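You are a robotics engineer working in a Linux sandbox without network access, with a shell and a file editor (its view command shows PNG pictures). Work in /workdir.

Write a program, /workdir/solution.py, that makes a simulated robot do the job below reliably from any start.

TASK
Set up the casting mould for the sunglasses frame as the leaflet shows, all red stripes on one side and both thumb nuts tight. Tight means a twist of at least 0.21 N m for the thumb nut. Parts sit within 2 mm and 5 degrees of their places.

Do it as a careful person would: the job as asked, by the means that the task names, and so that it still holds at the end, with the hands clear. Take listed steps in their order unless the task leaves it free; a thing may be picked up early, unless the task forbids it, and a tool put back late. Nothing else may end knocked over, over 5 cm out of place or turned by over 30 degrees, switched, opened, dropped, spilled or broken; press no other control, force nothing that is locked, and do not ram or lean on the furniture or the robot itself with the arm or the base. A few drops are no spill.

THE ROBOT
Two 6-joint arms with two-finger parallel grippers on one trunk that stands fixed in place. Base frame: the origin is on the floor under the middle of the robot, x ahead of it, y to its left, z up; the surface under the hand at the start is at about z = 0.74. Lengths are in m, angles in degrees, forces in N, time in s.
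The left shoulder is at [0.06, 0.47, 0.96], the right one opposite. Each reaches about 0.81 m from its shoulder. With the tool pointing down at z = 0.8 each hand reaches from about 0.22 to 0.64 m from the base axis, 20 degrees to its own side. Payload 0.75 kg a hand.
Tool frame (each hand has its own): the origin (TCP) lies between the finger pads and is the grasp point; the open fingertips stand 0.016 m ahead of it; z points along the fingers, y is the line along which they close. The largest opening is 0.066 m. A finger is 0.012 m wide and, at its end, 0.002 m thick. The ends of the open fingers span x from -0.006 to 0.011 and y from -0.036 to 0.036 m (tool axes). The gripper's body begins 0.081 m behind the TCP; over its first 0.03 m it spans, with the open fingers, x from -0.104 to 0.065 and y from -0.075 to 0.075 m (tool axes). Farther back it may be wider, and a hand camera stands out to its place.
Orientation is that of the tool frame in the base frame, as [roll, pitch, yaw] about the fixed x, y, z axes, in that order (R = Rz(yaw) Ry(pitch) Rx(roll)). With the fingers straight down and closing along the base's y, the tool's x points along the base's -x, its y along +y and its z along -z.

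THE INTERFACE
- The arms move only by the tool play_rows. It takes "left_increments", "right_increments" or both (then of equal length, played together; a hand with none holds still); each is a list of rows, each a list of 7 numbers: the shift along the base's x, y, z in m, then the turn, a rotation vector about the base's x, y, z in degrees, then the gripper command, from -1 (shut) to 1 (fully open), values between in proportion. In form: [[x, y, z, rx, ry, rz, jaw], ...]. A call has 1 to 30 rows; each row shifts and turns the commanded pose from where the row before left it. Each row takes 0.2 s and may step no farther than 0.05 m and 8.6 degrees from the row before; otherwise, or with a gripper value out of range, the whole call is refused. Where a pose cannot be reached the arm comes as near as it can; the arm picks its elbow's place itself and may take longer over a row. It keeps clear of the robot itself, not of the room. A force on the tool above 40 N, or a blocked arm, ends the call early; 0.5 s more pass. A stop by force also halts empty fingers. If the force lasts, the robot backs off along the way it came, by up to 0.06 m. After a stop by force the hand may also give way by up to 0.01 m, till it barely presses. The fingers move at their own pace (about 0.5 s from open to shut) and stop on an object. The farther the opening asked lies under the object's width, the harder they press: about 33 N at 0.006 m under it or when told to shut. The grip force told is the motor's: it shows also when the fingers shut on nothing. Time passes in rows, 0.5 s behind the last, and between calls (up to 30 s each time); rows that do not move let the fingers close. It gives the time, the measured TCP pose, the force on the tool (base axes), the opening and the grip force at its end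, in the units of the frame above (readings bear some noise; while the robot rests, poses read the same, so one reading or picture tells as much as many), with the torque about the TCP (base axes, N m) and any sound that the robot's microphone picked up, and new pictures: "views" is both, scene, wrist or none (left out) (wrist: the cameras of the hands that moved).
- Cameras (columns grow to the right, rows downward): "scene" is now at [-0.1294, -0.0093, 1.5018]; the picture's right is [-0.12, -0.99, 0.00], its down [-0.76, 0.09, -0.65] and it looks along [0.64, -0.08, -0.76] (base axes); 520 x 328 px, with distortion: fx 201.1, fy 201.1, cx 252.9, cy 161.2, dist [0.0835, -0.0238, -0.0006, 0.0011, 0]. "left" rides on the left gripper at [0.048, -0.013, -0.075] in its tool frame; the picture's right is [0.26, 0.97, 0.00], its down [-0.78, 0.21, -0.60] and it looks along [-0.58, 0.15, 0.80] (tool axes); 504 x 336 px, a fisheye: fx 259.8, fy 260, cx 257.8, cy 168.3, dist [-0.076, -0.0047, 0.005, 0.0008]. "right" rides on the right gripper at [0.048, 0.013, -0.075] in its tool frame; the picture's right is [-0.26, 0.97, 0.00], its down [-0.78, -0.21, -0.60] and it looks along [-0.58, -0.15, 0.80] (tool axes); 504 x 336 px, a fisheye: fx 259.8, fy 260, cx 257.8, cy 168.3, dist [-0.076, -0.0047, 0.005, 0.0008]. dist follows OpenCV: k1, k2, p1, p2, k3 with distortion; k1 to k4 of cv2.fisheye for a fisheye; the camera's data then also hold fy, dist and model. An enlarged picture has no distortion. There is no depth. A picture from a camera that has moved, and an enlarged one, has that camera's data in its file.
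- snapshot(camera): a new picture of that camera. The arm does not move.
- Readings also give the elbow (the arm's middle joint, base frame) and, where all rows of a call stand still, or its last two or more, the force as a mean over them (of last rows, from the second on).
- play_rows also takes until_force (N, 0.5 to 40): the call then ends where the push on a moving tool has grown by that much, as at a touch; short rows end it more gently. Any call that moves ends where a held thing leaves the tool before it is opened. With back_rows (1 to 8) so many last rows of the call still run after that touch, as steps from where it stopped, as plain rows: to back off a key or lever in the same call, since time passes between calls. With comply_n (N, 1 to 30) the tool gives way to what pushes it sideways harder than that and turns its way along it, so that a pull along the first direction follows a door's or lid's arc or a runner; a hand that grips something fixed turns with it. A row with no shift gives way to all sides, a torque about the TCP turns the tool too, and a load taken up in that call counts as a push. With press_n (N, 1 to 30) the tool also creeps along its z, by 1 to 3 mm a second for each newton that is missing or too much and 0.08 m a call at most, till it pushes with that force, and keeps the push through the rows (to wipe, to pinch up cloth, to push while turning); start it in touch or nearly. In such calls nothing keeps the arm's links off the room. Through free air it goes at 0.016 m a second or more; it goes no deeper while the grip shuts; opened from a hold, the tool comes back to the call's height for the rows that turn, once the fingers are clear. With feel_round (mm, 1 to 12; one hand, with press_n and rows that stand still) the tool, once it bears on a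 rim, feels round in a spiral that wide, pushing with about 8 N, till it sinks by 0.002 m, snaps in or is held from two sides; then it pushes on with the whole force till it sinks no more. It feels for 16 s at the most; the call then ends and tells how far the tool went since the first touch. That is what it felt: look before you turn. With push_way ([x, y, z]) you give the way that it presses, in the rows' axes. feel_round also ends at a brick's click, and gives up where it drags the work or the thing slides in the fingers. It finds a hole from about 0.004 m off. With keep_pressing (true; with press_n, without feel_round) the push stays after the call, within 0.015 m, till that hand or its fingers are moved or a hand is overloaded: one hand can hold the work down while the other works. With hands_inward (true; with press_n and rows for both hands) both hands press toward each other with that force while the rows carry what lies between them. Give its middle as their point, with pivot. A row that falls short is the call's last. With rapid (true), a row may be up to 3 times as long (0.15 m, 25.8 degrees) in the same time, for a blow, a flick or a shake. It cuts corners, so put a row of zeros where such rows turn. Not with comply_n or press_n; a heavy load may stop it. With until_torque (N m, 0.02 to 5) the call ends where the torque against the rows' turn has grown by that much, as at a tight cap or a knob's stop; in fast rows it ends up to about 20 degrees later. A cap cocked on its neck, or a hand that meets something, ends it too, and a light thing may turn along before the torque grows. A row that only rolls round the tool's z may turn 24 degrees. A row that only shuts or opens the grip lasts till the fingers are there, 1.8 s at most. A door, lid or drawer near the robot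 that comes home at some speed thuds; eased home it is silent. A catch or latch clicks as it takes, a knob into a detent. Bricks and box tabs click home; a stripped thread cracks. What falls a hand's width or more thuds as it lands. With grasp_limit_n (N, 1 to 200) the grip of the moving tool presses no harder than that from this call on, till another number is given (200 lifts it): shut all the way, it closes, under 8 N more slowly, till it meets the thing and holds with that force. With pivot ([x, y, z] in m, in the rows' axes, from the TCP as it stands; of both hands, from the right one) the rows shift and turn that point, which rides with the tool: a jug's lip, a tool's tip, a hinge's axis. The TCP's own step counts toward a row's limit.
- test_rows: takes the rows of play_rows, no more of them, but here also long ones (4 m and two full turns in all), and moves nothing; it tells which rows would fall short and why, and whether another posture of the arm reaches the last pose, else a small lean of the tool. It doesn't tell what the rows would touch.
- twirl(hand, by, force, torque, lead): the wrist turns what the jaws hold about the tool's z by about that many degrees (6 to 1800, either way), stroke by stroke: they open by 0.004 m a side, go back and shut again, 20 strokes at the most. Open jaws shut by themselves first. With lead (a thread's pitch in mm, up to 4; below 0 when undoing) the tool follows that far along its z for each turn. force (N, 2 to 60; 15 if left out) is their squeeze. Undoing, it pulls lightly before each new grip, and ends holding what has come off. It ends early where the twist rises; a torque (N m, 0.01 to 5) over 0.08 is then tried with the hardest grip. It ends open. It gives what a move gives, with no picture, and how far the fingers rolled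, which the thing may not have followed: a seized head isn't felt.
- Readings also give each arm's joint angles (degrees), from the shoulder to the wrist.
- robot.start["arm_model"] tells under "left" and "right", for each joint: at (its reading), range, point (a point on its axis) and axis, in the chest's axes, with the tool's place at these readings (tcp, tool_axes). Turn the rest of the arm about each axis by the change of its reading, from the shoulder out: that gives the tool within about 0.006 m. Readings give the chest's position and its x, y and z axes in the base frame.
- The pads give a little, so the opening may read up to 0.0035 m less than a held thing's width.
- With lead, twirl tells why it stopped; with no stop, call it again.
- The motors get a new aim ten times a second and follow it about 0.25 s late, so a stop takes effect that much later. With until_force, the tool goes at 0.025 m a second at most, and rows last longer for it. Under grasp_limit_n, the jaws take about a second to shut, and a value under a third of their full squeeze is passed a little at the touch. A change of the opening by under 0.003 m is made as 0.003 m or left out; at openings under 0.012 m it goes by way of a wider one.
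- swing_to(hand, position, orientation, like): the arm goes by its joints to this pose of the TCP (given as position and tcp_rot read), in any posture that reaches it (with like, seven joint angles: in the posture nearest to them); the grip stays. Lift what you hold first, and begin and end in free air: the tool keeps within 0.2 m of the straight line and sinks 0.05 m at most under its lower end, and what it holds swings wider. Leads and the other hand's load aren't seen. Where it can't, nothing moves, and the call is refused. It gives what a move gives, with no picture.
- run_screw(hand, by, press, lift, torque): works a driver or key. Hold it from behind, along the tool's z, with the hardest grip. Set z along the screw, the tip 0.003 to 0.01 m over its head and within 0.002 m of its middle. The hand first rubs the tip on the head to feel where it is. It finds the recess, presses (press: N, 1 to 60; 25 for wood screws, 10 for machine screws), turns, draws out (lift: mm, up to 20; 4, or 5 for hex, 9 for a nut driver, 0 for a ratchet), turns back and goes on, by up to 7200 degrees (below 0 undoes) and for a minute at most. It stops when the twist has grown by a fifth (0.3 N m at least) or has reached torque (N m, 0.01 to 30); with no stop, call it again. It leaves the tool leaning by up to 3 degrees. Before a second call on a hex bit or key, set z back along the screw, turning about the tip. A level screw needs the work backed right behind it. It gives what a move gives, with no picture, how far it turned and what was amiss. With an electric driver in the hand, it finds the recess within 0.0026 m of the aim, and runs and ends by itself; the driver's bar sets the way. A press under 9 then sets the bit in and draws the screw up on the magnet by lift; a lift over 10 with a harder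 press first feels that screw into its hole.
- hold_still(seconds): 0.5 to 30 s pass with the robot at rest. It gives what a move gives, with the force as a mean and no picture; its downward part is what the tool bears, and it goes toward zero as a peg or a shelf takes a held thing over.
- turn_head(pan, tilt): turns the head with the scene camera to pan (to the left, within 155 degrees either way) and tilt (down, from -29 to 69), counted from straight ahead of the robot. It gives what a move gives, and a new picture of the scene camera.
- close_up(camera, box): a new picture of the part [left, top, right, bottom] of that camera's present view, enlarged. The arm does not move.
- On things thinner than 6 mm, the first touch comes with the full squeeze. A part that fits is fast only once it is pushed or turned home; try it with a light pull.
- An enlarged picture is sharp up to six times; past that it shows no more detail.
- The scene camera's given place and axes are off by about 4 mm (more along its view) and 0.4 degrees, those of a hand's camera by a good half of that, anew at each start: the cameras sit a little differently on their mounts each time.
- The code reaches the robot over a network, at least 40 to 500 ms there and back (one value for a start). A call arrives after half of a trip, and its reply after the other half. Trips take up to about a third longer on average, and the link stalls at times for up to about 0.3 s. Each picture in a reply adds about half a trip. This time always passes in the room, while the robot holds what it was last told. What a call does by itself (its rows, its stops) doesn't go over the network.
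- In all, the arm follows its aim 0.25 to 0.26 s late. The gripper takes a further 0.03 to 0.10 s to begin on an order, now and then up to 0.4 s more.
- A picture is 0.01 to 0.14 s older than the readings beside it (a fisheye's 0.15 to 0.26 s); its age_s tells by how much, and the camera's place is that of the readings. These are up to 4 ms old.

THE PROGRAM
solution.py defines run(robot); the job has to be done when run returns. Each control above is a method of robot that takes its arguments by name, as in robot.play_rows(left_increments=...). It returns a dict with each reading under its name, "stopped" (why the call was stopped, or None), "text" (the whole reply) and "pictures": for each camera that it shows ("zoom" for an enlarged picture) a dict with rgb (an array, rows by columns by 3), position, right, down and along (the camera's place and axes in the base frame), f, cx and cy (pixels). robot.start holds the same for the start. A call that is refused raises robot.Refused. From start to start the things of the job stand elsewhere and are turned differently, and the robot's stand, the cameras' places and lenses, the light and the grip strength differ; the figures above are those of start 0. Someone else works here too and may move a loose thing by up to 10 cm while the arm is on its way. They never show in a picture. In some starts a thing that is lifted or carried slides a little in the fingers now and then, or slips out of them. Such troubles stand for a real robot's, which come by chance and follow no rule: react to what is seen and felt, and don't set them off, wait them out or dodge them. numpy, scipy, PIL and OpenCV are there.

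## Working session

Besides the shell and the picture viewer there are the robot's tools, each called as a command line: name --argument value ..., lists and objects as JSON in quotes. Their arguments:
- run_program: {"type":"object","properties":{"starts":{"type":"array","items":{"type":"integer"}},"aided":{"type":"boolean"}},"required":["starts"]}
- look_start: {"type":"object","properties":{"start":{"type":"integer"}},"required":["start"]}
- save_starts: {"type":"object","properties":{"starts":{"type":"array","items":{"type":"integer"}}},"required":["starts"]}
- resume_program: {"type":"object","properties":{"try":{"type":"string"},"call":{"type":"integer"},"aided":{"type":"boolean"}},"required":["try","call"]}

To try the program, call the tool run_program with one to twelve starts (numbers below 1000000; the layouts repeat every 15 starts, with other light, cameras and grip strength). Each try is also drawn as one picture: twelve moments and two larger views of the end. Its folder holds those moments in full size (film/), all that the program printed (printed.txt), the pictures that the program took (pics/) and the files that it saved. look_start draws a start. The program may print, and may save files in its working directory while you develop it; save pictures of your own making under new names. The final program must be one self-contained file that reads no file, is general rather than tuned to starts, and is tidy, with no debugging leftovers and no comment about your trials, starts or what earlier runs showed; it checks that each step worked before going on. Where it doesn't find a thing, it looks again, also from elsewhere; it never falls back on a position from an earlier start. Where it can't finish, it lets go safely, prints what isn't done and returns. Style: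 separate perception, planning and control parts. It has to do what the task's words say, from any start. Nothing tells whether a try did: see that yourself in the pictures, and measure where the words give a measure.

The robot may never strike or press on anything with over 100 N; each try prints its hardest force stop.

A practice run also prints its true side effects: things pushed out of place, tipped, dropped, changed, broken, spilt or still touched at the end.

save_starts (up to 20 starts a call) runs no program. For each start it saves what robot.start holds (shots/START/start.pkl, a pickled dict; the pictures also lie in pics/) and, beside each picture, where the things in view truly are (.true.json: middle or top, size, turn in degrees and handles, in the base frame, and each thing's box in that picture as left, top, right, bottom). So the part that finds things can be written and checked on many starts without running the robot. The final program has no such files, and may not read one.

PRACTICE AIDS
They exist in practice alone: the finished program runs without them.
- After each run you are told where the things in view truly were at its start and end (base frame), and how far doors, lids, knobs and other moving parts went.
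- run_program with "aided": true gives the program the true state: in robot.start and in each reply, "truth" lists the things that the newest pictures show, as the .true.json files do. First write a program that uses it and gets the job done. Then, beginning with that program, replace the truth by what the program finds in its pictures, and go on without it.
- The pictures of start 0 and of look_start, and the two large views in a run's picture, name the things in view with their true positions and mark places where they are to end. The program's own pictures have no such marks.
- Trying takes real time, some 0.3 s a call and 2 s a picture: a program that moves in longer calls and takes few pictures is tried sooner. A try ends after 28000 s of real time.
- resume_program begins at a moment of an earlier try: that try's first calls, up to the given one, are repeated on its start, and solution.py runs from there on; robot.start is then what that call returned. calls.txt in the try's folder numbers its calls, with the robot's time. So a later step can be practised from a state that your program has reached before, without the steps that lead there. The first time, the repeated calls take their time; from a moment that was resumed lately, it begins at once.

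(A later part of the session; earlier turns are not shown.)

```bash
cd /workdir && cat src/d_vision.py
```

```text
# ======================================================================================
# Perception
# ======================================================================================

class Picture:
    """One picture with its lens, its camera's pose and whatever of the hand stands in it."""

    def __init__(self, data, pose, blockers=()):
        self.data, self.pose, self.blockers = data, pose, list(blockers)
        self.rgb = cv2.GaussianBlur(data["rgb"].astype(np.float32), (0, 0), 0.7)
        self.size = np.array(self.rgb.shape[1::-1])
        self.focal = np.array([data["f"], data.get("fy", data["f"])])
        self.centre = np.array([data["cx"], data["cy"]])

    @property
    def eye(self):
        return self.pose[:3, 3]

    def tints(self):
        """Redness, blueness and brightness, as logarithms, and whether the red is burnt out."""
        logs, burnt = np.log(self.rgb + 8), np.clip((self.rgb[..., 0] - 244) / 8, 0, 1)
        return np.dstack([logs[..., 0] - logs[..., 1], logs[..., 2] - logs[..., 1], logs.mean(2), burnt])

    def free_of(self, bodies):
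        """One where none of the bodies stands in the picture, else zero."""
        free = np.ones(self.size[::-1], np.float32)
        for solid, pose in bodies:
            for piece in solid.pieces:
                corners = apply(pose, piece)
                depth = (corners - self.eye) @ self.pose[:3, 2] - 0.02
                ahead, behind = corners[depth > 0], corners[depth <= 0]
                share = depth[depth > 0, None, None] / (depth[depth > 0, None, None] - depth[depth <= 0, None])
                cut = (ahead[:, None] + share * (behind - ahead[:, None])).reshape(-1, 3)
                if len(ahead):
                    cv2.fillConvexPoly(free, cv2.convexHull(self.pixels(np.r_[ahead, cut]).astype(np.int32)), 0)
        return cv2.erode(free, np.ones((7, 7)))

    def grain(self):
        """The direction of the edges, as a doubled angle, weighted by how clear they are."""
        across, down = (cv2.Sobel(self.rgb, cv2.CV_32F, *order, scale=1 / 8) for order in ((1, 0), (0, 1)))
        doubled = np.dstack([(across ** 2 - down ** 2).sum(2), 2 * (across * down).sum(2)])
        return doubled / ((across ** 2 + down ** 2).sum(2, keepdims=True) + 25)

    def pixels(self, points):
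        local = (points - self.eye) @ self.pose[:3, :3]
        xy, z = local[..., :2], local[..., 2:]
        k = self.data.get("dist")
        if self.data.get("model") == "fisheye":
            r = np.linalg.norm(xy, axis=-1, keepdims=True) + 1e-12
            angle = np.minimum(np.arctan2(r, z), 1.5)
            xy = xy / r * angle * np.polyval([k[3], k[2], k[1], k[0], 1], angle ** 2)
        else:
            xy = xy / np.maximum(z, 1e-4)
            if k is not None:
                r2 = np.minimum((xy ** 2).sum(-1, keepdims=True), 3.0)
                xy = (xy * (np.polyval([k[4], k[1], k[0], 1], r2) + 2 * (xy @ [k[3], k[2]])[..., None])
                      + r2 * [k[3], k[2]])
        return self.centre + self.focal * xy

    def inside(self, pixels, border=3):
        return ((pixels > border) & (pixels < self.size - 1 - border)).all(-1)

    def blocked(self, points, others=()):
        """Which points are hidden by the hand or by other bodies."""
        hidden = np.zeros(len(points), bool)
        for bodies, margin in ((self.blockers, 1.2 * MM), (others, -0.25 * MM)):
            for solid, pose in bodies:
                back = inverse(pose)
                hidden |= solid.hides(apply(back, points), apply(back, self.eye), margin)
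        return hidden

    def sample(self, image, pixels):
        flat = pixels.reshape(-1, 2).astype(np.float32)
        padded = np.resize(flat, (len(flat) // 1024 + 1, 1024, 2))
        values = cv2.remap(image, padded, None, cv2.INTER_LINEAR, borderMode=cv2.BORDER_REPLICATE)
        return values.reshape(-1, *image.shape[2:])[:len(flat)].reshape(pixels.shape[:-1] + image.shape[2:])

    def edge_points(self, bodies, others=(), apart=0.0):
        """The bodies' edge points that show, with their pixels and their normals in the picture."""
        points, ways = [], []
        for k, (solid, pose) in enumerate(bodies):
            eye = apply(inverse(pose), self.eye)
            seen = solid.seen_edges(eye)
            pitch = solid.spacing * MM * self.focal[0] / np.linalg.norm(eye - solid.middle)
            seen = seen[::max(1, int(apart / pitch))]
            world = apply(pose, solid.points[seen])
            keep = np.flatnonzero(self.inside(self.pixels(world)))
            keep = keep[~self.blocked(world[keep], [*bodies[:k], *bodies[k + 1:], *others])]
            points.append(world[keep])
            ways.append(solid.ways[seen[keep]] @ pose[:3, :3].T)
        points = np.concatenate(points)
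        pixels = self.pixels(points)
        along = unit(self.pixels(points + 1e-4 * np.concatenate(ways)) - pixels)
        return points, pixels, along[:, ::-1] * [-1, 1]

    def steps_across(self, pixels, normals, reach):
        """The steps in colour along each normal: how far off each one lies and how strong it is."""
        ticks = np.arange(-reach - 2, reach + 3)
        lines = pixels[:, None] + ticks[:, None] * normals[:, None]
        aside = normals[:, None, ::-1] * [-1, 1]
        profile = self.sample(self.rgb, np.stack([lines - aside, lines, lines + aside])).mean(0)
        slope = np.linalg.norm(profile[:, 2:] - profile[:, :-2], axis=-1) / 2
        before, at, after = slope[:, :-2], slope[:, 1:-1], slope[:, 2:]
        peak = (at >= before) & (at > after) & (at > 1.5)
        offsets = ticks[2:-2] + 0.5 * (before - after) / np.minimum(before - 2 * at + after, -1e-6)
        return offsets * peak, np.minimum(at, 12) * peak


class Match:
    """How a body lies on the edges in pictures: the motion that brought it there and how well it fits."""

    def __init__(self, motion, information, support, count):
        self.motion, self.information, self.support, self.count = motion, information, support, count


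def align(pictures, bodies, anchor, spread, reaches, others=(), local=np.eye(4)):
    """The rigid motion of the bodies, from a first guess on, that lays their edges on those in the pictures.

    `spread` is how far they may be off, along and about the axes of `anchor`.
    `reaches` are the distances in pixels within which edges are sought, round by round.
    """
    prior = np.diag(1 / np.square(spread))
    for reach in reaches:
        now = anchor @ local
        moved = [(solid, now @ inverse(anchor) @ pose) for solid, pose in bodies]
        rows = []
        for picture in pictures:
            points, pixels, normals = picture.edge_points(moved, others, apart=max(3, reach / 2))
            if len(points):
                probes = picture.pixels(points[:, None] + 1e-5 * now[:3, :3].T) - pixels[:, None]
                slide = (probes * normals[:, None]).sum(-1) / 1e-5
                turn = np.cross(apply(inverse(now), points), slide)
                rows.append((np.c_[slide, turn], *picture.steps_across(pixels, normals, reach)))
        if not rows:
            return Match(np.eye(4), np.zeros((6, 6)), 0.0, 0)
        jacobian, offsets, strengths = map(np.concatenate, zip(*rows))
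        step = np.zeros(6)
        for sigma in np.geomspace(reach / 1.5, max(reach / 6, 0.7), 7):
            weights = strengths * np.exp(-0.5 * ((offsets - (jacobian @ step)[:, None]) / sigma) ** 2)
            total = weights.sum(1)
            targets, trust = (weights * offsets).sum(1) / (total + 1e-9), total / (total + 2)
            weighted = jacobian.T * trust / (4 * sigma ** 2)
            information = weighted @ jacobian
            step = np.linalg.solve(information + prior, weighted @ targets - prior @ to_twist(local))
        local = local @ from_twist(step)
    return Match(anchor @ local @ inverse(anchor), information, trust.mean(), len(trust))


def distinct(twists, merit, apart, count):
    """The best few twists that lie apart from each other."""
    chosen = []
    while len(chosen) < count and np.isfinite(merit).any():
        chosen.append(twists[merit.argmax()])
        merit = np.where((np.abs(twists - chosen[-1]) < apart).all(1), -np.inf, merit)
    return np.array(chosen)


def scan(picture, bodies, anchor, spread, others):
    """A few rough guesses at the bodies' motion, from a random search over the whole spread."""
    points, pixels, normals = picture.edge_points(bodies, others, apart=5)
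    if len(points) < 8:
        return []
    some = np.linspace(0, len(points) - 1, min(len(points), 160)).astype(int)
    points, doubled = apply(inverse(anchor), points[some]), normals[some] @ [1, 1j]
    doubled = np.c_[(doubled ** 2).real, (doubled ** 2).imag]
    levers = np.abs(picture.pixels(apply(anchor @ from_twist(np.diag(spread)), points)) - pixels[some]).mean((1, 2))
    chance = np.random.default_rng(0)
    twists, blur = chance.normal(size=(1500, 6)) * spread, max(levers.max() / 3, 1.5)
    while True:
        grain = picture.sample(cv2.GaussianBlur(picture.grain, (0, 0), blur), picture.pixels(apply(anchor @ from_twist(twists), points)))
        merit = (grain * doubled).sum(2).mean(1)
        step = spread * np.minimum(blur / (levers + 1e-9), 0.6)
        best = distinct(twists, merit * np.exp(-0.01 * ((twists / spread) ** 2).sum(1)), spread * 2 * blur / (levers + 1e-9), 6)
        if blur < 2.2:
            return list(from_twist(best[:4]))
        twists, blur = np.r_[best, np.repeat(best, 120, 0) + chance.normal(size=(120 * len(best), 6)) * step], blur / 2


def fit(pictures, bodies, anchor, spread, others=()):
    """The best match of the bodies within the spread; the first picture guides the search."""
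    guesses = [np.eye(4)] + scan(pictures[0], bodies, anchor, spread, others)
    matches = [align(pictures, bodies, anchor, spread, (9, 5, 3), others, guess) for guess in guesses]
    most = max(match.count for match in matches) + 1
    return max(matches, key=lambda match: match.support * (match.count / most) ** 0.3
               - 0.002 * np.sum((to_twist(inverse(anchor) @ match.motion @ anchor) / spread) ** 2))


class Sighting:
    """Where a fixed body was seen to lie in a camera's frame, and how sure that is."""

    def __init__(self, camera, joints, target, picture, anchor, match):
        self.camera, self.joints, self.target = camera, joints, target
        self.anchor = inverse(target.pose) @ anchor
        self.seen = inverse(picture.pose) @ match.motion @ anchor
        loose = np.diag([1 / 0.05 ** 2] * 3 + [1 / 0.3 ** 2] * 3)
        scatter = np.diag([(0.2 * MM) ** 2] * 3 + [(0.08 * DEG) ** 2] * 3)
        self.whiten = np.linalg.inv(np.linalg.cholesky(np.linalg.inv(match.information + loose) + scatter))


class Calibration:
    """Finds the errors of the joint readings and camera mounts, and the places of the fixed bodies."""

    ARM_SPREAD = np.r_[np.array([1.2, 1.2, 1.2, 3, 3, 3]) * DEG, [0.6 * MM] * 3, [0.25 * DEG] * 3]
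    HEAD_SPREAD = np.r_[[6 * MM] * 3, [0.5 * DEG] * 3]

    def __init__(self, models):
        self.models = models
        self.head_errors = np.zeros(6)
        self.sightings = []

    def camera_pose(self, camera, joints):
        """The true pose of a hand's camera at these joint readings, or of the head's at this given pose."""
        if camera == "scene":
            return joints @ from_twist(self.head_errors)
        return self.models[camera].true_pose(joints) @ self.models[camera].mount

    def misfit(self, sighting):
        expected = inverse(self.camera_pose(sighting.camera, sighting.joints)) @ sighting.target.pose
        return sighting.whiten @ to_twist(inverse(sighting.seen) @ expected @ sighting.anchor)

    def find_mount(self, picture, width):
        """Sets a hand's camera on its mount by where it sees the fingertips."""
        model = self.models[picture.camera]
        match = align([Picture(picture.data, model.given_mount)], hand_bodies(np.eye(4), width, None, FINGERTIP),
                      frame(None, PINCH), np.r_[[4 * MM] * 3, [0.05 * DEG] * 3], (16, 10, 6, 3))
        return (inverse(match.motion) @ model.given_mount)[:3, 3]

    def sight(self, picture, targets, others, doubt):
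        """Notes where the picture shows the fixed bodies; its camera may be off by the doubt."""
        picture.pose = self.camera_pose(picture.camera, picture.joints)
        bodies = [thing.body for thing in targets + others]
        picture.pose = inverse(fit([picture], bodies, picture.pose, np.repeat([0.15 * doubt, doubt], 3)).motion) @ picture.pose
        for target in targets:
            anchor = raised(target.pose, 13 * MM)
            match = align([picture], [target.body], anchor, np.repeat([5 * MM, DEG], 3), (4, 2),
                          [thing.body for thing in targets + others if thing is not target])
            if match.count > 40 and match.support > 0.5:
                self.sightings.append(Sighting(picture.camera, picture.joints, target, picture, anchor, match))

    def solve(self):
        targets = list(dict.fromkeys(sighting.target for sighting in self.sightings))
        spread = np.r_[self.ARM_SPREAD, self.ARM_SPREAD, self.HEAD_SPREAD]
        state = np.r_[self.models["right"].errors, self.models["left"].errors, self.head_errors,
                      [v for target in targets for v in (*target.pose[:2, 3], yaw_of(target.pose))]]
        columns = {"right": range(12), "left": range(12, 24), "scene": range(24, 30)}

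        def adopt(x):
            self.models["right"].errors, self.models["left"].errors = x[:12], x[12:24]
            self.head_errors = x[24:30]
            for target, (px, py, yaw) in zip(targets, x[30:].reshape(-1, 3)):
                target.pose = flat_frame(px, py, target.pose[2, 3], yaw)

        jacobians = np.zeros((len(self.sightings), 6, len(state)))
        for turn in range(6):
            adopt(state)
            misfits = np.array([self.misfit(sighting) for sighting in self.sightings])
            for column in range(len(state)) if turn in (0, 3) else ():
                adopt(state + 1e-6 * (np.arange(len(state)) == column))
                for k, sighting in enumerate(self.sightings):
                    if column in columns[sighting.camera] or (column - 30) // 3 == targets.index(sighting.target):
                        jacobians[k, :, column] = (self.misfit(sighting) - misfits[k]) / 1e-6
            trust = 1 / np.sqrt(1 + (misfits ** 2).sum(1) / 12) ** (0.5 if turn < 2 else 1)
            rows = np.vstack([np.concatenate(jacobians * trust[:, None, None]), np.eye(30, len(state)) / spread[:, None]])
            wanted = -np.r_[(misfits * trust[:, None]).ravel(), state[:30] / spread]
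            state = state + np.linalg.lstsq(rows, wanted, rcond=None)[0]
        adopt(state)


class Cameras:
    """Takes pictures and gives them their true camera poses."""

    def __init__(self, robot, hands, calibration):
        self.robot, self.hands, self.calibration = robot, hands, calibration
        self.latest = dict(robot.start["pictures"])

    def picture(self, camera, data, width=None):
        if camera == "scene":
            joints = camera_frame(data)
            blockers = [body for hand in self.hands.values() for body in hand_bodies(hand.pose, hand.width)]
        else:
            hand = self.hands[camera]
            joints = hand.model.joints_at(data)
            blockers = hand_bodies(hand.model.true_pose(joints), width or hand.width)
        picture = Picture(data, self.calibration.camera_pose(camera, joints), blockers)
        picture.camera, picture.joints = camera, joints
        return picture

    def wide(self, camera):
        self.latest[camera] = self.robot.snapshot(camera=camera)["pictures"][camera]
        return self.picture(camera, self.latest[camera])

    def close(self, camera, points, border=6):
        """An enlarged picture that holds these points."""
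        if camera == "scene":
            pose = self.calibration.camera_pose(camera, camera_frame(self.latest[camera]))
        else:
            pose = self.calibration.camera_pose(camera, self.hands[camera].q)
        lens = Picture(self.latest[camera], pose)
        pixels = lens.pixels(np.atleast_2d(points)).clip(0, lens.size)
        shape = lens.size / lens.size[0] if camera == "scene" else np.ones(2)
        half = np.minimum(max(((np.ptp(pixels, axis=0) / 2 + border) / shape).max(), 36) * shape, lens.size / 2)
        middle = np.clip((pixels.min(0) + pixels.max(0)) / 2, half, lens.size - half)
        corners = [int(round(v)) for v in (*(middle - half), *(middle + half))]
        return self.picture(camera, self.robot.close_up(camera=camera, box=corners)["pictures"]["zoom"])
```

```bash
cd /workdir && cat src/e_survey.py src/f_plan.py
```

```text
class TableMap:
    """The scene picture laid flat on the table, with its tints counted from the table's own."""

    CELL, CORNER, CELLS = 2.5 * MM, np.array([0.15, -0.8]), (360, 600)

    def __init__(self, picture):
        self.picture = picture
        self.places = self.CORNER + self.CELL * np.moveaxis(np.indices(self.CELLS), 0, -1)
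        tints = self.tints_at(0, 0)
        middle = tints[(np.abs(self.places - [0.55, -0.05]) < [0.2, 0.42]).all(-1)]
        counts, *bins = np.histogram2d(middle[:, 0], middle[:, 1], 100, [(-0.6, 0.6)] * 2)
        peak = np.unravel_index(ndimage.gaussian_filter(counts, 1.5).argmax(), counts.shape)
        self.tint = np.median(middle[np.hypot(middle[:, 0] - bins[0][peak[0]], middle[:, 1] - bins[1][peak[1]]) < 0.04], axis=0)
        regions, _ = ndimage.label(ndimage.binary_opening(likeness(tints - self.tint, "table") > 0.3, iterations=2))
        self.bare = regions == np.bincount(regions[regions > 0]).argmax()
        self.top = self.covered_by(self.places[self.bare])

    def covered_by(self, points):
        """The cells within the points' convex hull."""
        cells = np.round((points[:, 1::-1] - self.CORNER[::-1]) / self.CELL).astype(np.int32)
        return cv2.fillConvexPoly(np.zeros(self.CELLS, np.uint8), cv2.convexHull(cells), 1) > 0

    def tints_at(self, height, white):
        points = np.dstack([self.places, np.full(self.CELLS, TABLE + height)])
        return self.picture.sample(self.picture.tints, self.picture.pixels(points)) - np.float32(white)

    def rectangles(self, colour, height, size, count=1):
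        """The poses on the table of the patches of this colour that are most like a rectangle of this size."""
        patch = likeness(self.tints_at(height, self.tint), colour) * self.top
        cells = np.round(np.array(size) / self.CELL).astype(int) | 1
        found, merits = [], []
        for yaw in np.arange(-180, -90 if size[0] == size[1] else 0, 2):
            turn = cv2.getRotationMatrix2D((300, 180), -yaw, 1) + [[0, 0, 50], [0, 0, 170]]
            turned = cv2.warpAffine(patch, turn, (700, 700))
            inner, outer = (cv2.boxFilter(turned, -1, (cells[::-1] + grow).tolist(), normalize=False) for grow in (0, 8))
            merit = inner / cells.prod() - (outer - inner) / ((cells + 8).prod() - cells.prod())
            for _ in range(count):
                _, best, _, spot = cv2.minMaxLoc(merit)
                cv2.circle(merit, spot, int(cells.min()), 0, -1)
                found.append([*(self.CORNER + self.CELL * (cv2.invertAffineTransform(turn) @ [*spot, 1])[::-1]), yaw * DEG])
                merits.append(best)
        merits = np.where(np.array(merits) > 0.12, merits, -np.inf)
        return [flat_frame(x, y, TABLE, yaw) for x, y, yaw in distinct(np.array(found), merits, [min(size), min(size), np.inf], count)]

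    def uprights(self, bolster, things):
        """The wall at the table's right edge and the leaflet that stands behind the bolster."""
        x, y = np.moveaxis(self.places - bolster[:2, 3], -1, 0)
        edge = self.places[self.top & (np.abs(x) < 0.1), 1].min()
        found = [Thing(Solid(20).prism(box(1000, 100, 0, 0, -50), 0, 600).finish(), flat_frame(0.5, edge, TABLE, 0), colours=COLOURS)]
        covered = ~self.bare & (x > 0.06) & (x < 0.36) & (np.abs(y) < 0.45)
        for thing in things:
            covered &= ~self.covered_by(apply(thing.pose, 1.1 * thing.solid.corners))
        regions, count = ndimage.label(ndimage.binary_opening(covered, np.ones((21, 21))))
        if count:
            foot = self.places[regions == np.bincount(regions[regions > 0]).argmax()] / MM
            foot = foot[ConvexHull(foot).vertices]
            found.append(Thing(Solid(20).loft([(foot, 0), (foot + [50, 0], 320)]).finish(), frame(None, UP * TABLE), colours=COLOURS))
        return found


def lay_flat(pictures, thing, others, white):
    """Refines a large thing's place, and tells its front from its back by its edges and its stripe."""
    options = []
    for turn in (0, np.pi)[:1 + (thing.solid.stripe is not None)]:
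        pose = thing.pose @ frame(rot_z(turn))
        match = fit(pictures, [(thing.solid, pose)], pose, np.r_[5 * MM, 5 * MM, 0.3 * MM, 0.05 * DEG, 0.05 * DEG, 1.5 * DEG], others)
        pose, merit = match.motion @ pose, match.support
        if thing.solid.stripe is not None:
            stripe = apply(pose, thing.solid.stripe + np.outer(np.linspace(-20, 20, 9), [MM, 0, 0]))
            merit += np.clip(pictures[0].sample(pictures[0].tints, pictures[0].pixels(stripe))[:, 0].mean() - white[0], 0.2, 0.6)
        options.append((merit, flat_frame(*pose[:2, 3], thing.pose[2, 3], yaw_of(pose))))
    thing.pose = max(options, key=lambda option: option[0])[1]


class Volume:
    """How much each cell of the space over a patch of the table looks like a colour, in the enlarged pictures of it."""

    CELL, LAYERS = 1.25 * MM, 64

    def __init__(self, pictures, whites, low, high, colour, known):
        self.corner, self.shape = np.r_[low, TABLE], np.r_[((high - low) / self.CELL).astype(int), self.LAYERS]
        alike = [thing.body for thing in known if colour in thing.colours or thing.solid.radius < 0.05]
        total = np.zeros((self.LAYERS, *self.shape[:2], 2), np.uint8)
        for picture in pictures:
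            free = picture.free_of(picture.blockers + alike) * (1 - 0.6 * picture.tints[..., 3])
            image = np.uint8(10 * np.dstack([free * likeness(picture.tints - whites[picture.camera], colour), free]) + 0.5)
            lens = np.r_[np.c_[np.diag(picture.focal), picture.centre], [UP]] @ inverse(picture.pose)[:3]
            for k, layer in enumerate(total):
                plane = np.c_[[0, self.CELL, 0, 0], [self.CELL, 0, 0, 0], [*(self.corner + UP * k * self.CELL), 1]]
                cv2.add(layer, cv2.warpPerspective(image, lens @ plane, layer.shape[1::-1], flags=cv2.WARP_INVERSE_MAP), layer)
        self.belief = np.dstack([layer[..., 0] / (layer[..., 1] + np.float32(8)) for layer in total])
        self.floor = np.full(self.shape[:2], TABLE)
        for thing in [thing for thing in known if thing.solid.radius > 0.11]:
            corners = apply(thing.pose, thing.solid.pieces[0])
            outline = cv2.convexHull(np.round((corners - self.corner)[:, 1::-1] / self.CELL).astype(np.int32))
            under = cv2.fillConvexPoly(np.zeros(self.shape[:2], np.uint8), outline, 1) > 0
            self.floor[under] = np.maximum(self.floor[under], corners[:, 2].max())

    def cells(self, points):
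        return tuple(np.moveaxis(((points - self.corner) / self.CELL + 0.5).astype(int).clip(0, self.shape - 1), -1, 0))

    def merit(self, kind, poses):
        """How well the part, at each pose, is filled with its colour and bounded by something else."""
        inner, outer = (self.belief[self.cells(apply(poses, points))].mean(1) for points in kind.probes)
        return inner - 0.6 * outer

    def peaks(self, kind, count):
        """The places where a part of this kind may be."""
        sizes = np.ptp(kind.probes[0], axis=0)
        width = max(int(sizes[:2].min() * 0.7 / self.CELL), 3)
        layers = np.ascontiguousarray(self.belief[..., 2::2])
        peak = cv2.blur(layers, (width, width)) - 0.6 * cv2.blur(layers, (3 * width, 3 * width))
        heights = TABLE + self.CELL * np.arange(2, self.LAYERS, 2) - self.floor[..., None]
        peak *= (heights > 1 * MM) & (heights < kind.height + 10 * MM)
        cells = np.argwhere((peak == peak.max(2, keepdims=True)) & (peak > 0.06))
        places = self.corner + (cells * [1, 1, 2] + [0, 0, 2]) * self.CELL
        return distinct(places, peak[tuple(cells.T)], [max(kind.solid.radius, 10 * MM)] * 2 + [1], count)

    def settled(self, kind, poses, lifts):
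        points = apply(poses, kind.solid.cloud[::len(kind.solid.cloud) // 70])
        floors = self.floor[self.cells(points)[:2]]
        return shifted(poses, UP * (lifts * (floors.min(1) > TABLE) - (points[..., 2] - floors).min(1))[:, None])

    def guesses(self, kind, place, chance):
        """Poses near a place that suit the colours, their merits, and whether they stand (0), lie (1) or lean (2)."""
        seeds = [(rot_z(yaw) @ rest[:3, :3], lift, min(k, 1)) for k, rest in enumerate(kind.rests)
                 for lift in (0, -7 * MM, 7 * MM)[:1 + 2 * (k == 0)]
                 for yaw in np.arange(0, 360, 360 if kind.round and abs(rest[2, 2]) > 0.99 else 30) * DEG]
        seeds += [(axes, 0, 2) for axes in Rotation.random(60, chance).as_matrix()]
        axes, lifts, sorts = map(np.array, zip(*seeds))
        centres, tries = np.tile(place, (len(seeds), 1)), 24
        for step in (1, 0.7, 0.5, 0.35, 0.25, 0.15, 0.1):
            jolts = chance.normal(size=(len(seeds), tries, 6)) * step * (np.arange(tries) > 0)[:, None]
            jolts[..., 3:5] *= (sorts == 2)[:, None, None]
            poses = from_twist((jolts * np.repeat([0.3 * kind.solid.radius, 0.2], 3)).reshape(-1, 6))
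            poses[:, :3, :3] = poses[:, :3, :3] @ np.repeat(axes, tries, 0)
            poses[:, :3, 3] += np.repeat(centres, tries, 0) - poses[:, :3, :3] @ kind.probes[0].mean(0)
            poses = self.settled(kind, poses, np.repeat(lifts, tries))
            merits = self.merit(kind, poses).reshape(-1, tries)
            best = poses[merits.argmax(1) + tries * np.arange(len(seeds))]
            axes, centres = best[:, :3, :3], apply(best, kind.probes[0].mean(0)[None])[:, 0]
        return best, merits.max(1), sorts


def apart(kind, pose, others):
    """How far a part at one pose is from being at each of the others, by its farthest point."""
    ends = kind.solid.middle + kind.solid.radius * np.r_[np.eye(3), -np.eye(3)][2::3 if kind.round else 1]
    alike = kind.alike[::ROUND] if kind.round else kind.alike
    return np.linalg.norm(apply(others, ends)[:, None] - apply(pose @ alike, ends), axis=-1).max(-1).min(-1)


def levelled(kind, pose):
    """The pose, set right if it is nearly one in which the part rests."""
    ups = np.einsum("aij,rj->ari", (pose @ kind.alike)[:, :3, :3], kind.rests[:, 2, :3]).reshape(-1, 3)
    up, middle = ups[ups[:, 2].argmax()], frame(None, apply(pose, kind.solid.middle))
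    return middle @ frame(rotation(np.cross(up, UP))) @ inverse(middle) @ pose if up[2] > np.cos(4 * DEG) else pose


def pick_out(kind, count, volume, pictures, known, chance):
    """Up to so many parts of one kind, those that the pictures show best."""

    def judged(pose, spread):
        middle = apply(pose, kind.solid.middle)
        views = [picture for picture in pictures if picture.inside(picture.pixels(middle)) and not picture.blocked(middle[None])[0]]
        near = [thing.body for thing in known if thing.solid.distance(apply(inverse(thing.pose), middle[None]), 0.04) < 0.04]
        match = align(views, [(kind.solid, pose)], frame(None, middle), np.array(spread) * np.repeat([MM, DEG], 3), (14, 8, 4, 2), near)
        pose = match.motion @ pose
        askew = np.arccos((pose @ kind.alike)[:, 2, 2].max().clip(-1, 1))
        return (match.support * match.count / (match.count + 20) * (len(views) > 1) + 0.5 * volume.merit(kind, pose[None])[0]
                - 0.02 * min(askew / (20 * DEG), 1) - 0.03 * (askew > 100 * DEG)), pose

    guesses = [volume.guesses(kind, place, chance) for place in volume.peaks(kind, count + (7 if kind.colour == "pale" else 4))]
    least = 0.45 * min(sorted((merits.max() for _, merits, _ in guesses), reverse=True)[:count], default=0)
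    options, found = [], []
    for poses, merits, sorts in guesses:
        merits[merits < max(least, merits.max() - 0.2)] = -np.inf
        for sort in [0] * 6 + [1] * 4 + [2] * (20 if kind.cap < kind.height else 5):
            best = np.where(sorts == sort, merits, -np.inf)
            if np.isfinite(best.max()):
                options.append(judged(poses[best.argmax()], [2, 2, 1, 2, 2, 10] if sort < 2 else [2, 2, 2, 8, 8, 8]))
                merits[apart(kind, poses[best.argmax()], poses) < 3 * MM] = -np.inf
    middle = frame(None, kind.solid.middle)
    while options and len(found) < count:
        pose = max(options, key=lambda option: option[0])[1]
        turns = [middle @ frame(np.diag(signs)) @ inverse(middle) for signs in ((1, 1, 1), (1, -1, -1), (-1, 1, -1), (-1, -1, 1))]
        score, pose = max((judged(pose @ turn, [2, 2, 2, 5, 5, 5]) for turn in turns), key=lambda option: option[0])
        thing = Thing(kind.solid, levelled(kind, pose), kind)
        thing.score = score
        found.append(thing)
        options = [option for option in options
                   if np.linalg.norm(apply(option[1], kind.solid.middle) - thing.middle) > min(1.2 * kind.solid.radius, 0.02)]
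    return [thing for thing in found if thing.score > 0.66]


def table_tint(pictures, table):
    """The table's tint as one camera sees it."""
    places = table.places[ndimage.binary_erosion(table.bare, iterations=6)][::7]
    points, tints = np.c_[places, np.full(len(places), TABLE)], []
    for picture in pictures:
        shown = points[picture.inside(picture.pixels(points))]
        tints.append(picture.sample(picture.tints, picture.pixels(shown[~picture.blocked(shown)])))
    return np.median(np.concatenate(tints), axis=0) * np.float32([1, 1, 1, 0])


# ======================================================================================
# Planning
# ======================================================================================

def clearance(bodies, obstacles, limit):
    """The least distance between the bodies and the obstacles or the table, up to the limit."""
    if obstacles:
        middles = np.array([apply(pose, solid.middle) for solid, pose in obstacles])
        radii = np.array([solid.radius for solid, _ in obstacles])
    for solid, pose in bodies:
        corners = apply(pose, solid.corners)
        limit = min(limit, corners[:, 2].min() - TABLE)
        near = np.linalg.norm(middles - apply(pose, solid.middle), axis=1) - radii - solid.radius < limit if obstacles else ()
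        for (other, place), close in zip(obstacles, near):
            if close and limit > 0:
                there = apply(inverse(place), corners)
                apart = np.maximum(there.min(0) - other.boxes[:, 1], other.boxes[:, 0] - there.max(0)).max(1).min()
                if apart < limit:
                    limit = other.distance(there, limit)
                    limit = solid.distance(apply(inverse(pose) @ place, other.cloud), limit)
    return limit


def arm_bodies(model, q, width):
    points, _, tool = model.chain(q + model.errors[:6])
    along = unit(points[2] - points[3])
    across = unit(np.cross(UP, along))
    return hand_bodies(tool, width, PALM) + [(FOREARM, frame(np.c_[across, np.cross(along, across), along], points[3]))]


class Grip:
    """The tool's pose in a part's frame, the point that pinches, and the line along which the part is so wide."""

    def __init__(self, pose, point, line, width, cost=0.0):
        self.pose, self.point, self.line, self.width, self.cost = pose, point, line, width, cost

    def squared(self, held):
        """The part's pose in the tool's frame, once the fingers have centred it and laid it flat against them."""
        place = apply(held, apply(self.pose, self.point))
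        turn = rotation(np.cross(held[:3, :3] @ self.line, [0, 1, 0]))
        return frame(turn, place * [1, 0, 1]) @ frame(None, -place) @ held

    def opening(self, spare):
        return np.clip(self.width + 2 * spare, 12.5 * MM, OPEN)


@functools.cache
def grips_of(kind):
    """Each pinch, pitched all round the line along which the fingers close, with their middle or a corner."""
    grips = []
    pitches = np.r_[-180:-60:10, -60:61:5, 70:180:10] * DEG
    for (rank, (place, bearing, width)), pitch, roll, swapped, along in itertools.product(
            enumerate(kind.pinches), pitches, kind.rolls, (0, 1)[:1 + (len(kind.turns) == 1)], (0, -2.5, 2.5)[:3 - 2 * kind.large]):
        square = rot_z(bearing * DEG - np.pi / 2 + np.pi * swapped)
        axes = square @ rot_x(roll * DEG) @ rot_y(np.pi + pitch)
        point = PINCH + [along * MM, 0, 0]
        grips.append(Grip(frame(axes, np.array(place) * MM - axes @ point), point, square[:, 1], width * MM,
                          0.08 * rank + 0.1 * abs(along) + 0.06 * abs(roll) + 0.2 * np.sin(pitch) ** 2))
    return grips


def strain(model, poses):
    """How awkward tool poses are for an arm; without end where it can't take them."""
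    q = model.joints_for(poses)
    leeway = model.leeway(q)
    cost = (np.maximum(1 - leeway / (np.array([10, 10, 25, 40, 20, 25]) * DEG), 0) ** 2).sum(-1) + (q[..., 3] / 2) ** 2
    cost += 0.6 * (1 + poses[..., 2, 2]) + 3 * poses[..., 2, 1] ** 2
    return np.where(leeway.min(-1) > 0, cost, np.inf)


def way_in(tool):
    """The steepest way up between the fingers."""
    return unit(UP - tool[2, 1] * tool[:3, 1])


class Station:
    """Every way in which either hand can hold a part at one place, each with its cost. Room is checked on demand.

    The hand comes from `lift` above the place, and need not go lower than `slip` above it.
    """

    def __init__(self, models, kind, grips, pose, obstacles, lift=40 * MM, slip=0.0, spare=3 * MM):
        self.models, self.grips, self.poses, self.obstacles = models, grips, pose @ kind.alike, obstacles
        self.lift, self.slip, self.spare, self.checked = lift, slip, spare, set()
        holds = np.array([grip.pose for grip in grips])
        upward = np.einsum("ai,gij->gaj", self.poses[:, 2], holds)
        usable = (upward[..., 2] < -0.45) & (np.abs(upward[..., 1]) < 0.55)
        usable[usable] = (upward[usable] @ np.c_[PALM.corners, np.ones(len(PALM.corners))].T).min(1) > TABLE + 2 * MM
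        grip, turn = np.nonzero(usable)
        tools = self.poses[turn] @ holds[grip]
        self.costs = np.full((len(models), *usable.shape), np.inf, np.float32)
        for costs, model in zip(self.costs, models):
            costs[usable] = 0.7 * strain(model, tools) + 0.3 * strain(model, raised(tools, lift))

    def is_sound(self, arm, grip):
        """Whether the cheapest hold with this arm and grip is known to have room; if not, it is looked into."""
        index = arm, grip, self.costs[arm, grip].argmin()
        if index in self.checked:
            return True
        model, tool, room = self.models[arm], self.poses[index[2]] @ self.grips[grip].pose, 3 * MM
        for height in (self.slip, 0.2 * self.lift, 0.5 * self.lift, self.lift):
            if room > 0:
                q = model.joints_for(shifted(tool, height * way_in(tool)))
                room = clearance(arm_bodies(model, q, self.grips[grip].opening(self.spare)), self.obstacles, room)
        self.costs[index] += np.inf if room < 0.3 * MM else 0.8 * (1 - room / (3 * MM)) ** 2
        self.checked.add(index)
        return False

    def pose_for(self, arm, grip):
        return self.poses[self.costs[arm, grip].argmin()]


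class InHand(Station):
    """A part that one hand already holds, by the first of the grips."""

    def __init__(self, arm, grips):
        self.poses, self.costs = np.eye(4)[None], np.full((2, len(grips), 1), np.inf, np.float32)
        self.costs[arm, 0] = 0

    def is_sound(self, arm, grip):
        return True


class Move:
    """A part's way from one place to the next in one grip."""

    def __init__(self, side, grip, start, end, final, cost):
        self.side, self.grip, self.start, self.end, self.final, self.cost = side, grip, start, end, final, cost


def cheapest_path(costs):
    """The cheapest way from the first stop to the second, with its cost."""
    total, before = dijkstra(np.where(np.isfinite(costs), costs, 0), indices=0, return_predecessors=True)
    path = [1]
    while np.isfinite(total[1]) and path[0] != 0:
        path.insert(0, before[path[0]])
    return path, total[1]


def first_move(stations, grips):
    """The first move on the cheapest way from the first station to the second, by way of the others."""
    extra = np.tile([grip.cost + 0.6 for grip in grips], 2).astype(np.float32)
    holds = np.array([station.costs.min(2).ravel() for station in stations])
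    legs = np.array([(holds + (hold + extra)).min(1) for hold in holds])
    while True:
        path, cost = cheapest_path(legs)
        if not np.isfinite(cost):
            return None
        choices = [divmod((holds[a] + holds[b] + extra).argmin(), len(grips)) for a, b in zip(path, path[1:])]
        doubtful = next((stop for leg, choice in enumerate(choices) for stop in path[leg:leg + 2]
                         if not stations[stop].is_sound(*choice)), None)
        if doubtful is None:
            arm, grip = choices[0]
            return Move(SIDES[arm], grips[grip], *(stations[stop].pose_for(arm, grip) for stop in path[:2]), len(path) == 2, cost)
        holds[doubtful] = stations[doubtful].costs.min(2).ravel()
        legs[doubtful] = legs[:, doubtful] = (holds + (holds[doubtful] + extra)).min(1)


def open_spots(table, things, radius):
    """Places on the table with room to set a part down and take it anew, for both hands and for each."""
    taken = np.zeros(table.CELLS, bool)
    for thing in things:
        taken |= table.covered_by(apply(thing.pose, thing.solid.corners))
    room = np.minimum(ndimage.distance_transform_edt(~taken), ndimage.distance_transform_edt(table.top) + 14) * table.CELL
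    merits = [np.minimum(room - radius, 0.055) - 0.2 * np.linalg.norm((table.places - near) * [0.5, 1], axis=-1)
              for near in ((0.3, -0.02), (0.35, -0.14), (0.35, 0.1))]
    return [table.places.reshape(-1, 2)[merit.argmax()] for merit in merits]


def plan_move(models, thing, grips, start, seat, obstacles, spots):
    """The next move on a part's way to its seat, or without a seat to an open spot."""
    kind = thing.kind

    def stop_at(spot, rest, yaw):
        station = Station(models, kind, grips, flat_frame(*spot, TABLE, yaw) @ rest, obstacles)
        station.costs += 0.15
        return station

    def stops():
        return [stop_at(spot, rest, yaw) for spot in spots() for rest in kind.rests
                for yaw in np.arange(0, 360, 360 if kind.round and abs(rest[2, 2]) > 0.99 else 20) * DEG]

    if seat is None:
        moves = [first_move([start, stop], grips) for stop in stops()]
        return min(filter(None, moves), key=lambda move: move.cost, default=None)
    ends = [start, Station(models, kind, grips, seat, obstacles, kind.entry + 20 * MM, kind.slip, 2.5 * MM)]
    move = first_move(ends, grips)
    return move if move and move.cost < 3 else first_move(ends + stops(), grips)


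class Passage:
    """Finds free ways for an arm and for what it carries."""

    ROOM = 18 * MM

    def __init__(self, model, width, carried, obstacles):
        self.model, self.width, self.carried, self.obstacles = model, width, carried, obstacles

    def room(self, q, limit=ROOM):
        bodies = [(solid, self.model.true_pose(q) @ held) for solid, held in self.carried]
        return clearance(arm_bodies(self.model, q, self.width) + bodies, self.obstacles, limit)

    def rise(self, pose):
        """How far the tool has to rise from here to be in the open."""
        best, most = 0.0, -np.inf
        for height in np.arange(0, 0.101, 0.01):
            q = self.model.joints_for(raised(pose, height))
            room = self.room(q, 12 * MM)
            if self.model.leeway(q)[2] > -8 * DEG and room > most + 1 * MM:
                best, most = height, room
            if most >= 11 * MM:
                break
        return best

    def route(self, start, goal):
        """Joint angles to pass through."""
        ends = [(self.model.forward(q)[:3, 3], 0.8 * self.room(q)) for q in (start, goal)]

        def is_free(q):
            place = self.model.forward(q)[:3, 3]
            needed = min(self.ROOM, *(room + 0.15 * np.linalg.norm(place - end) for end, room in ends))
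            return needed <= 0 or self.room(q, needed) >= needed

        backs = np.array([(-3, 1, 2), (-7, 3, 4), (-13, 6, 7), (-20, 12, 8), (-30, 22, 8), (-40, 40, 0)]) * DEG
        stops = np.array([start, goal] + [q + [0, shoulder, elbow, 0, wrist, 0] for shoulder, elbow, wrist in backs
                                          for q in (start, goal, (start + goal) / 2)])
        stops[2:] = np.clip(stops[2:], self.model.LOW, self.model.HIGH)
        lengths = np.abs(stops[:, None] - stops) @ [0.7, 0.7, 0.4, 0.25, 0.25, 0.15]
        costs, known = lengths + 0.05, set()
        while True:
            path, cost = cheapest_path(costs)
            if not np.isfinite(cost):
                raise Trouble("there is no free way for the %s arm" % self.model.side)
            leg = next((leg for leg in zip(path, path[1:]) if leg not in known), None)
            if leg is None:
                return stops[path[1:]]
            known.add(leg)
            if not all(map(is_free, np.linspace(*stops[list(leg[::-1])], int(lengths[leg] / 0.02) + 3))):
                costs[leg] = np.inf


def viewpoint(model, target, distance, obstacles, chance):
    """A random safe pose of the tool from which its camera has the target in clear view."""
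    heading = np.arctan2(*(target - model.shoulder)[1::-1])
    ray = np.array([-0.36, 0.1 if model.side == "left" else -0.1, 0.93])
    for more in np.linspace(0, 0.1, 500):
        turn, lean, spin = chance.uniform([-50, -20, -100], [50, 40, 100]) * DEG
        axes = tool_axes(heading + turn, lean, spin)
        pose = frame(axes, target - axes @ (model.mount[:3, 3] + ray * (distance + more)))
        q = model.joints_for(pose)
        bodies = arm_bodies(model, q, OPEN)
        if (model.leeway(q).min() > 6 * DEG and abs(q[3]) < 100 * DEG and clearance(bodies, obstacles, 0.04) >= 0.04
                and clearance(bodies, [], 0.1) >= 0.1):
            return pose
    return None
```

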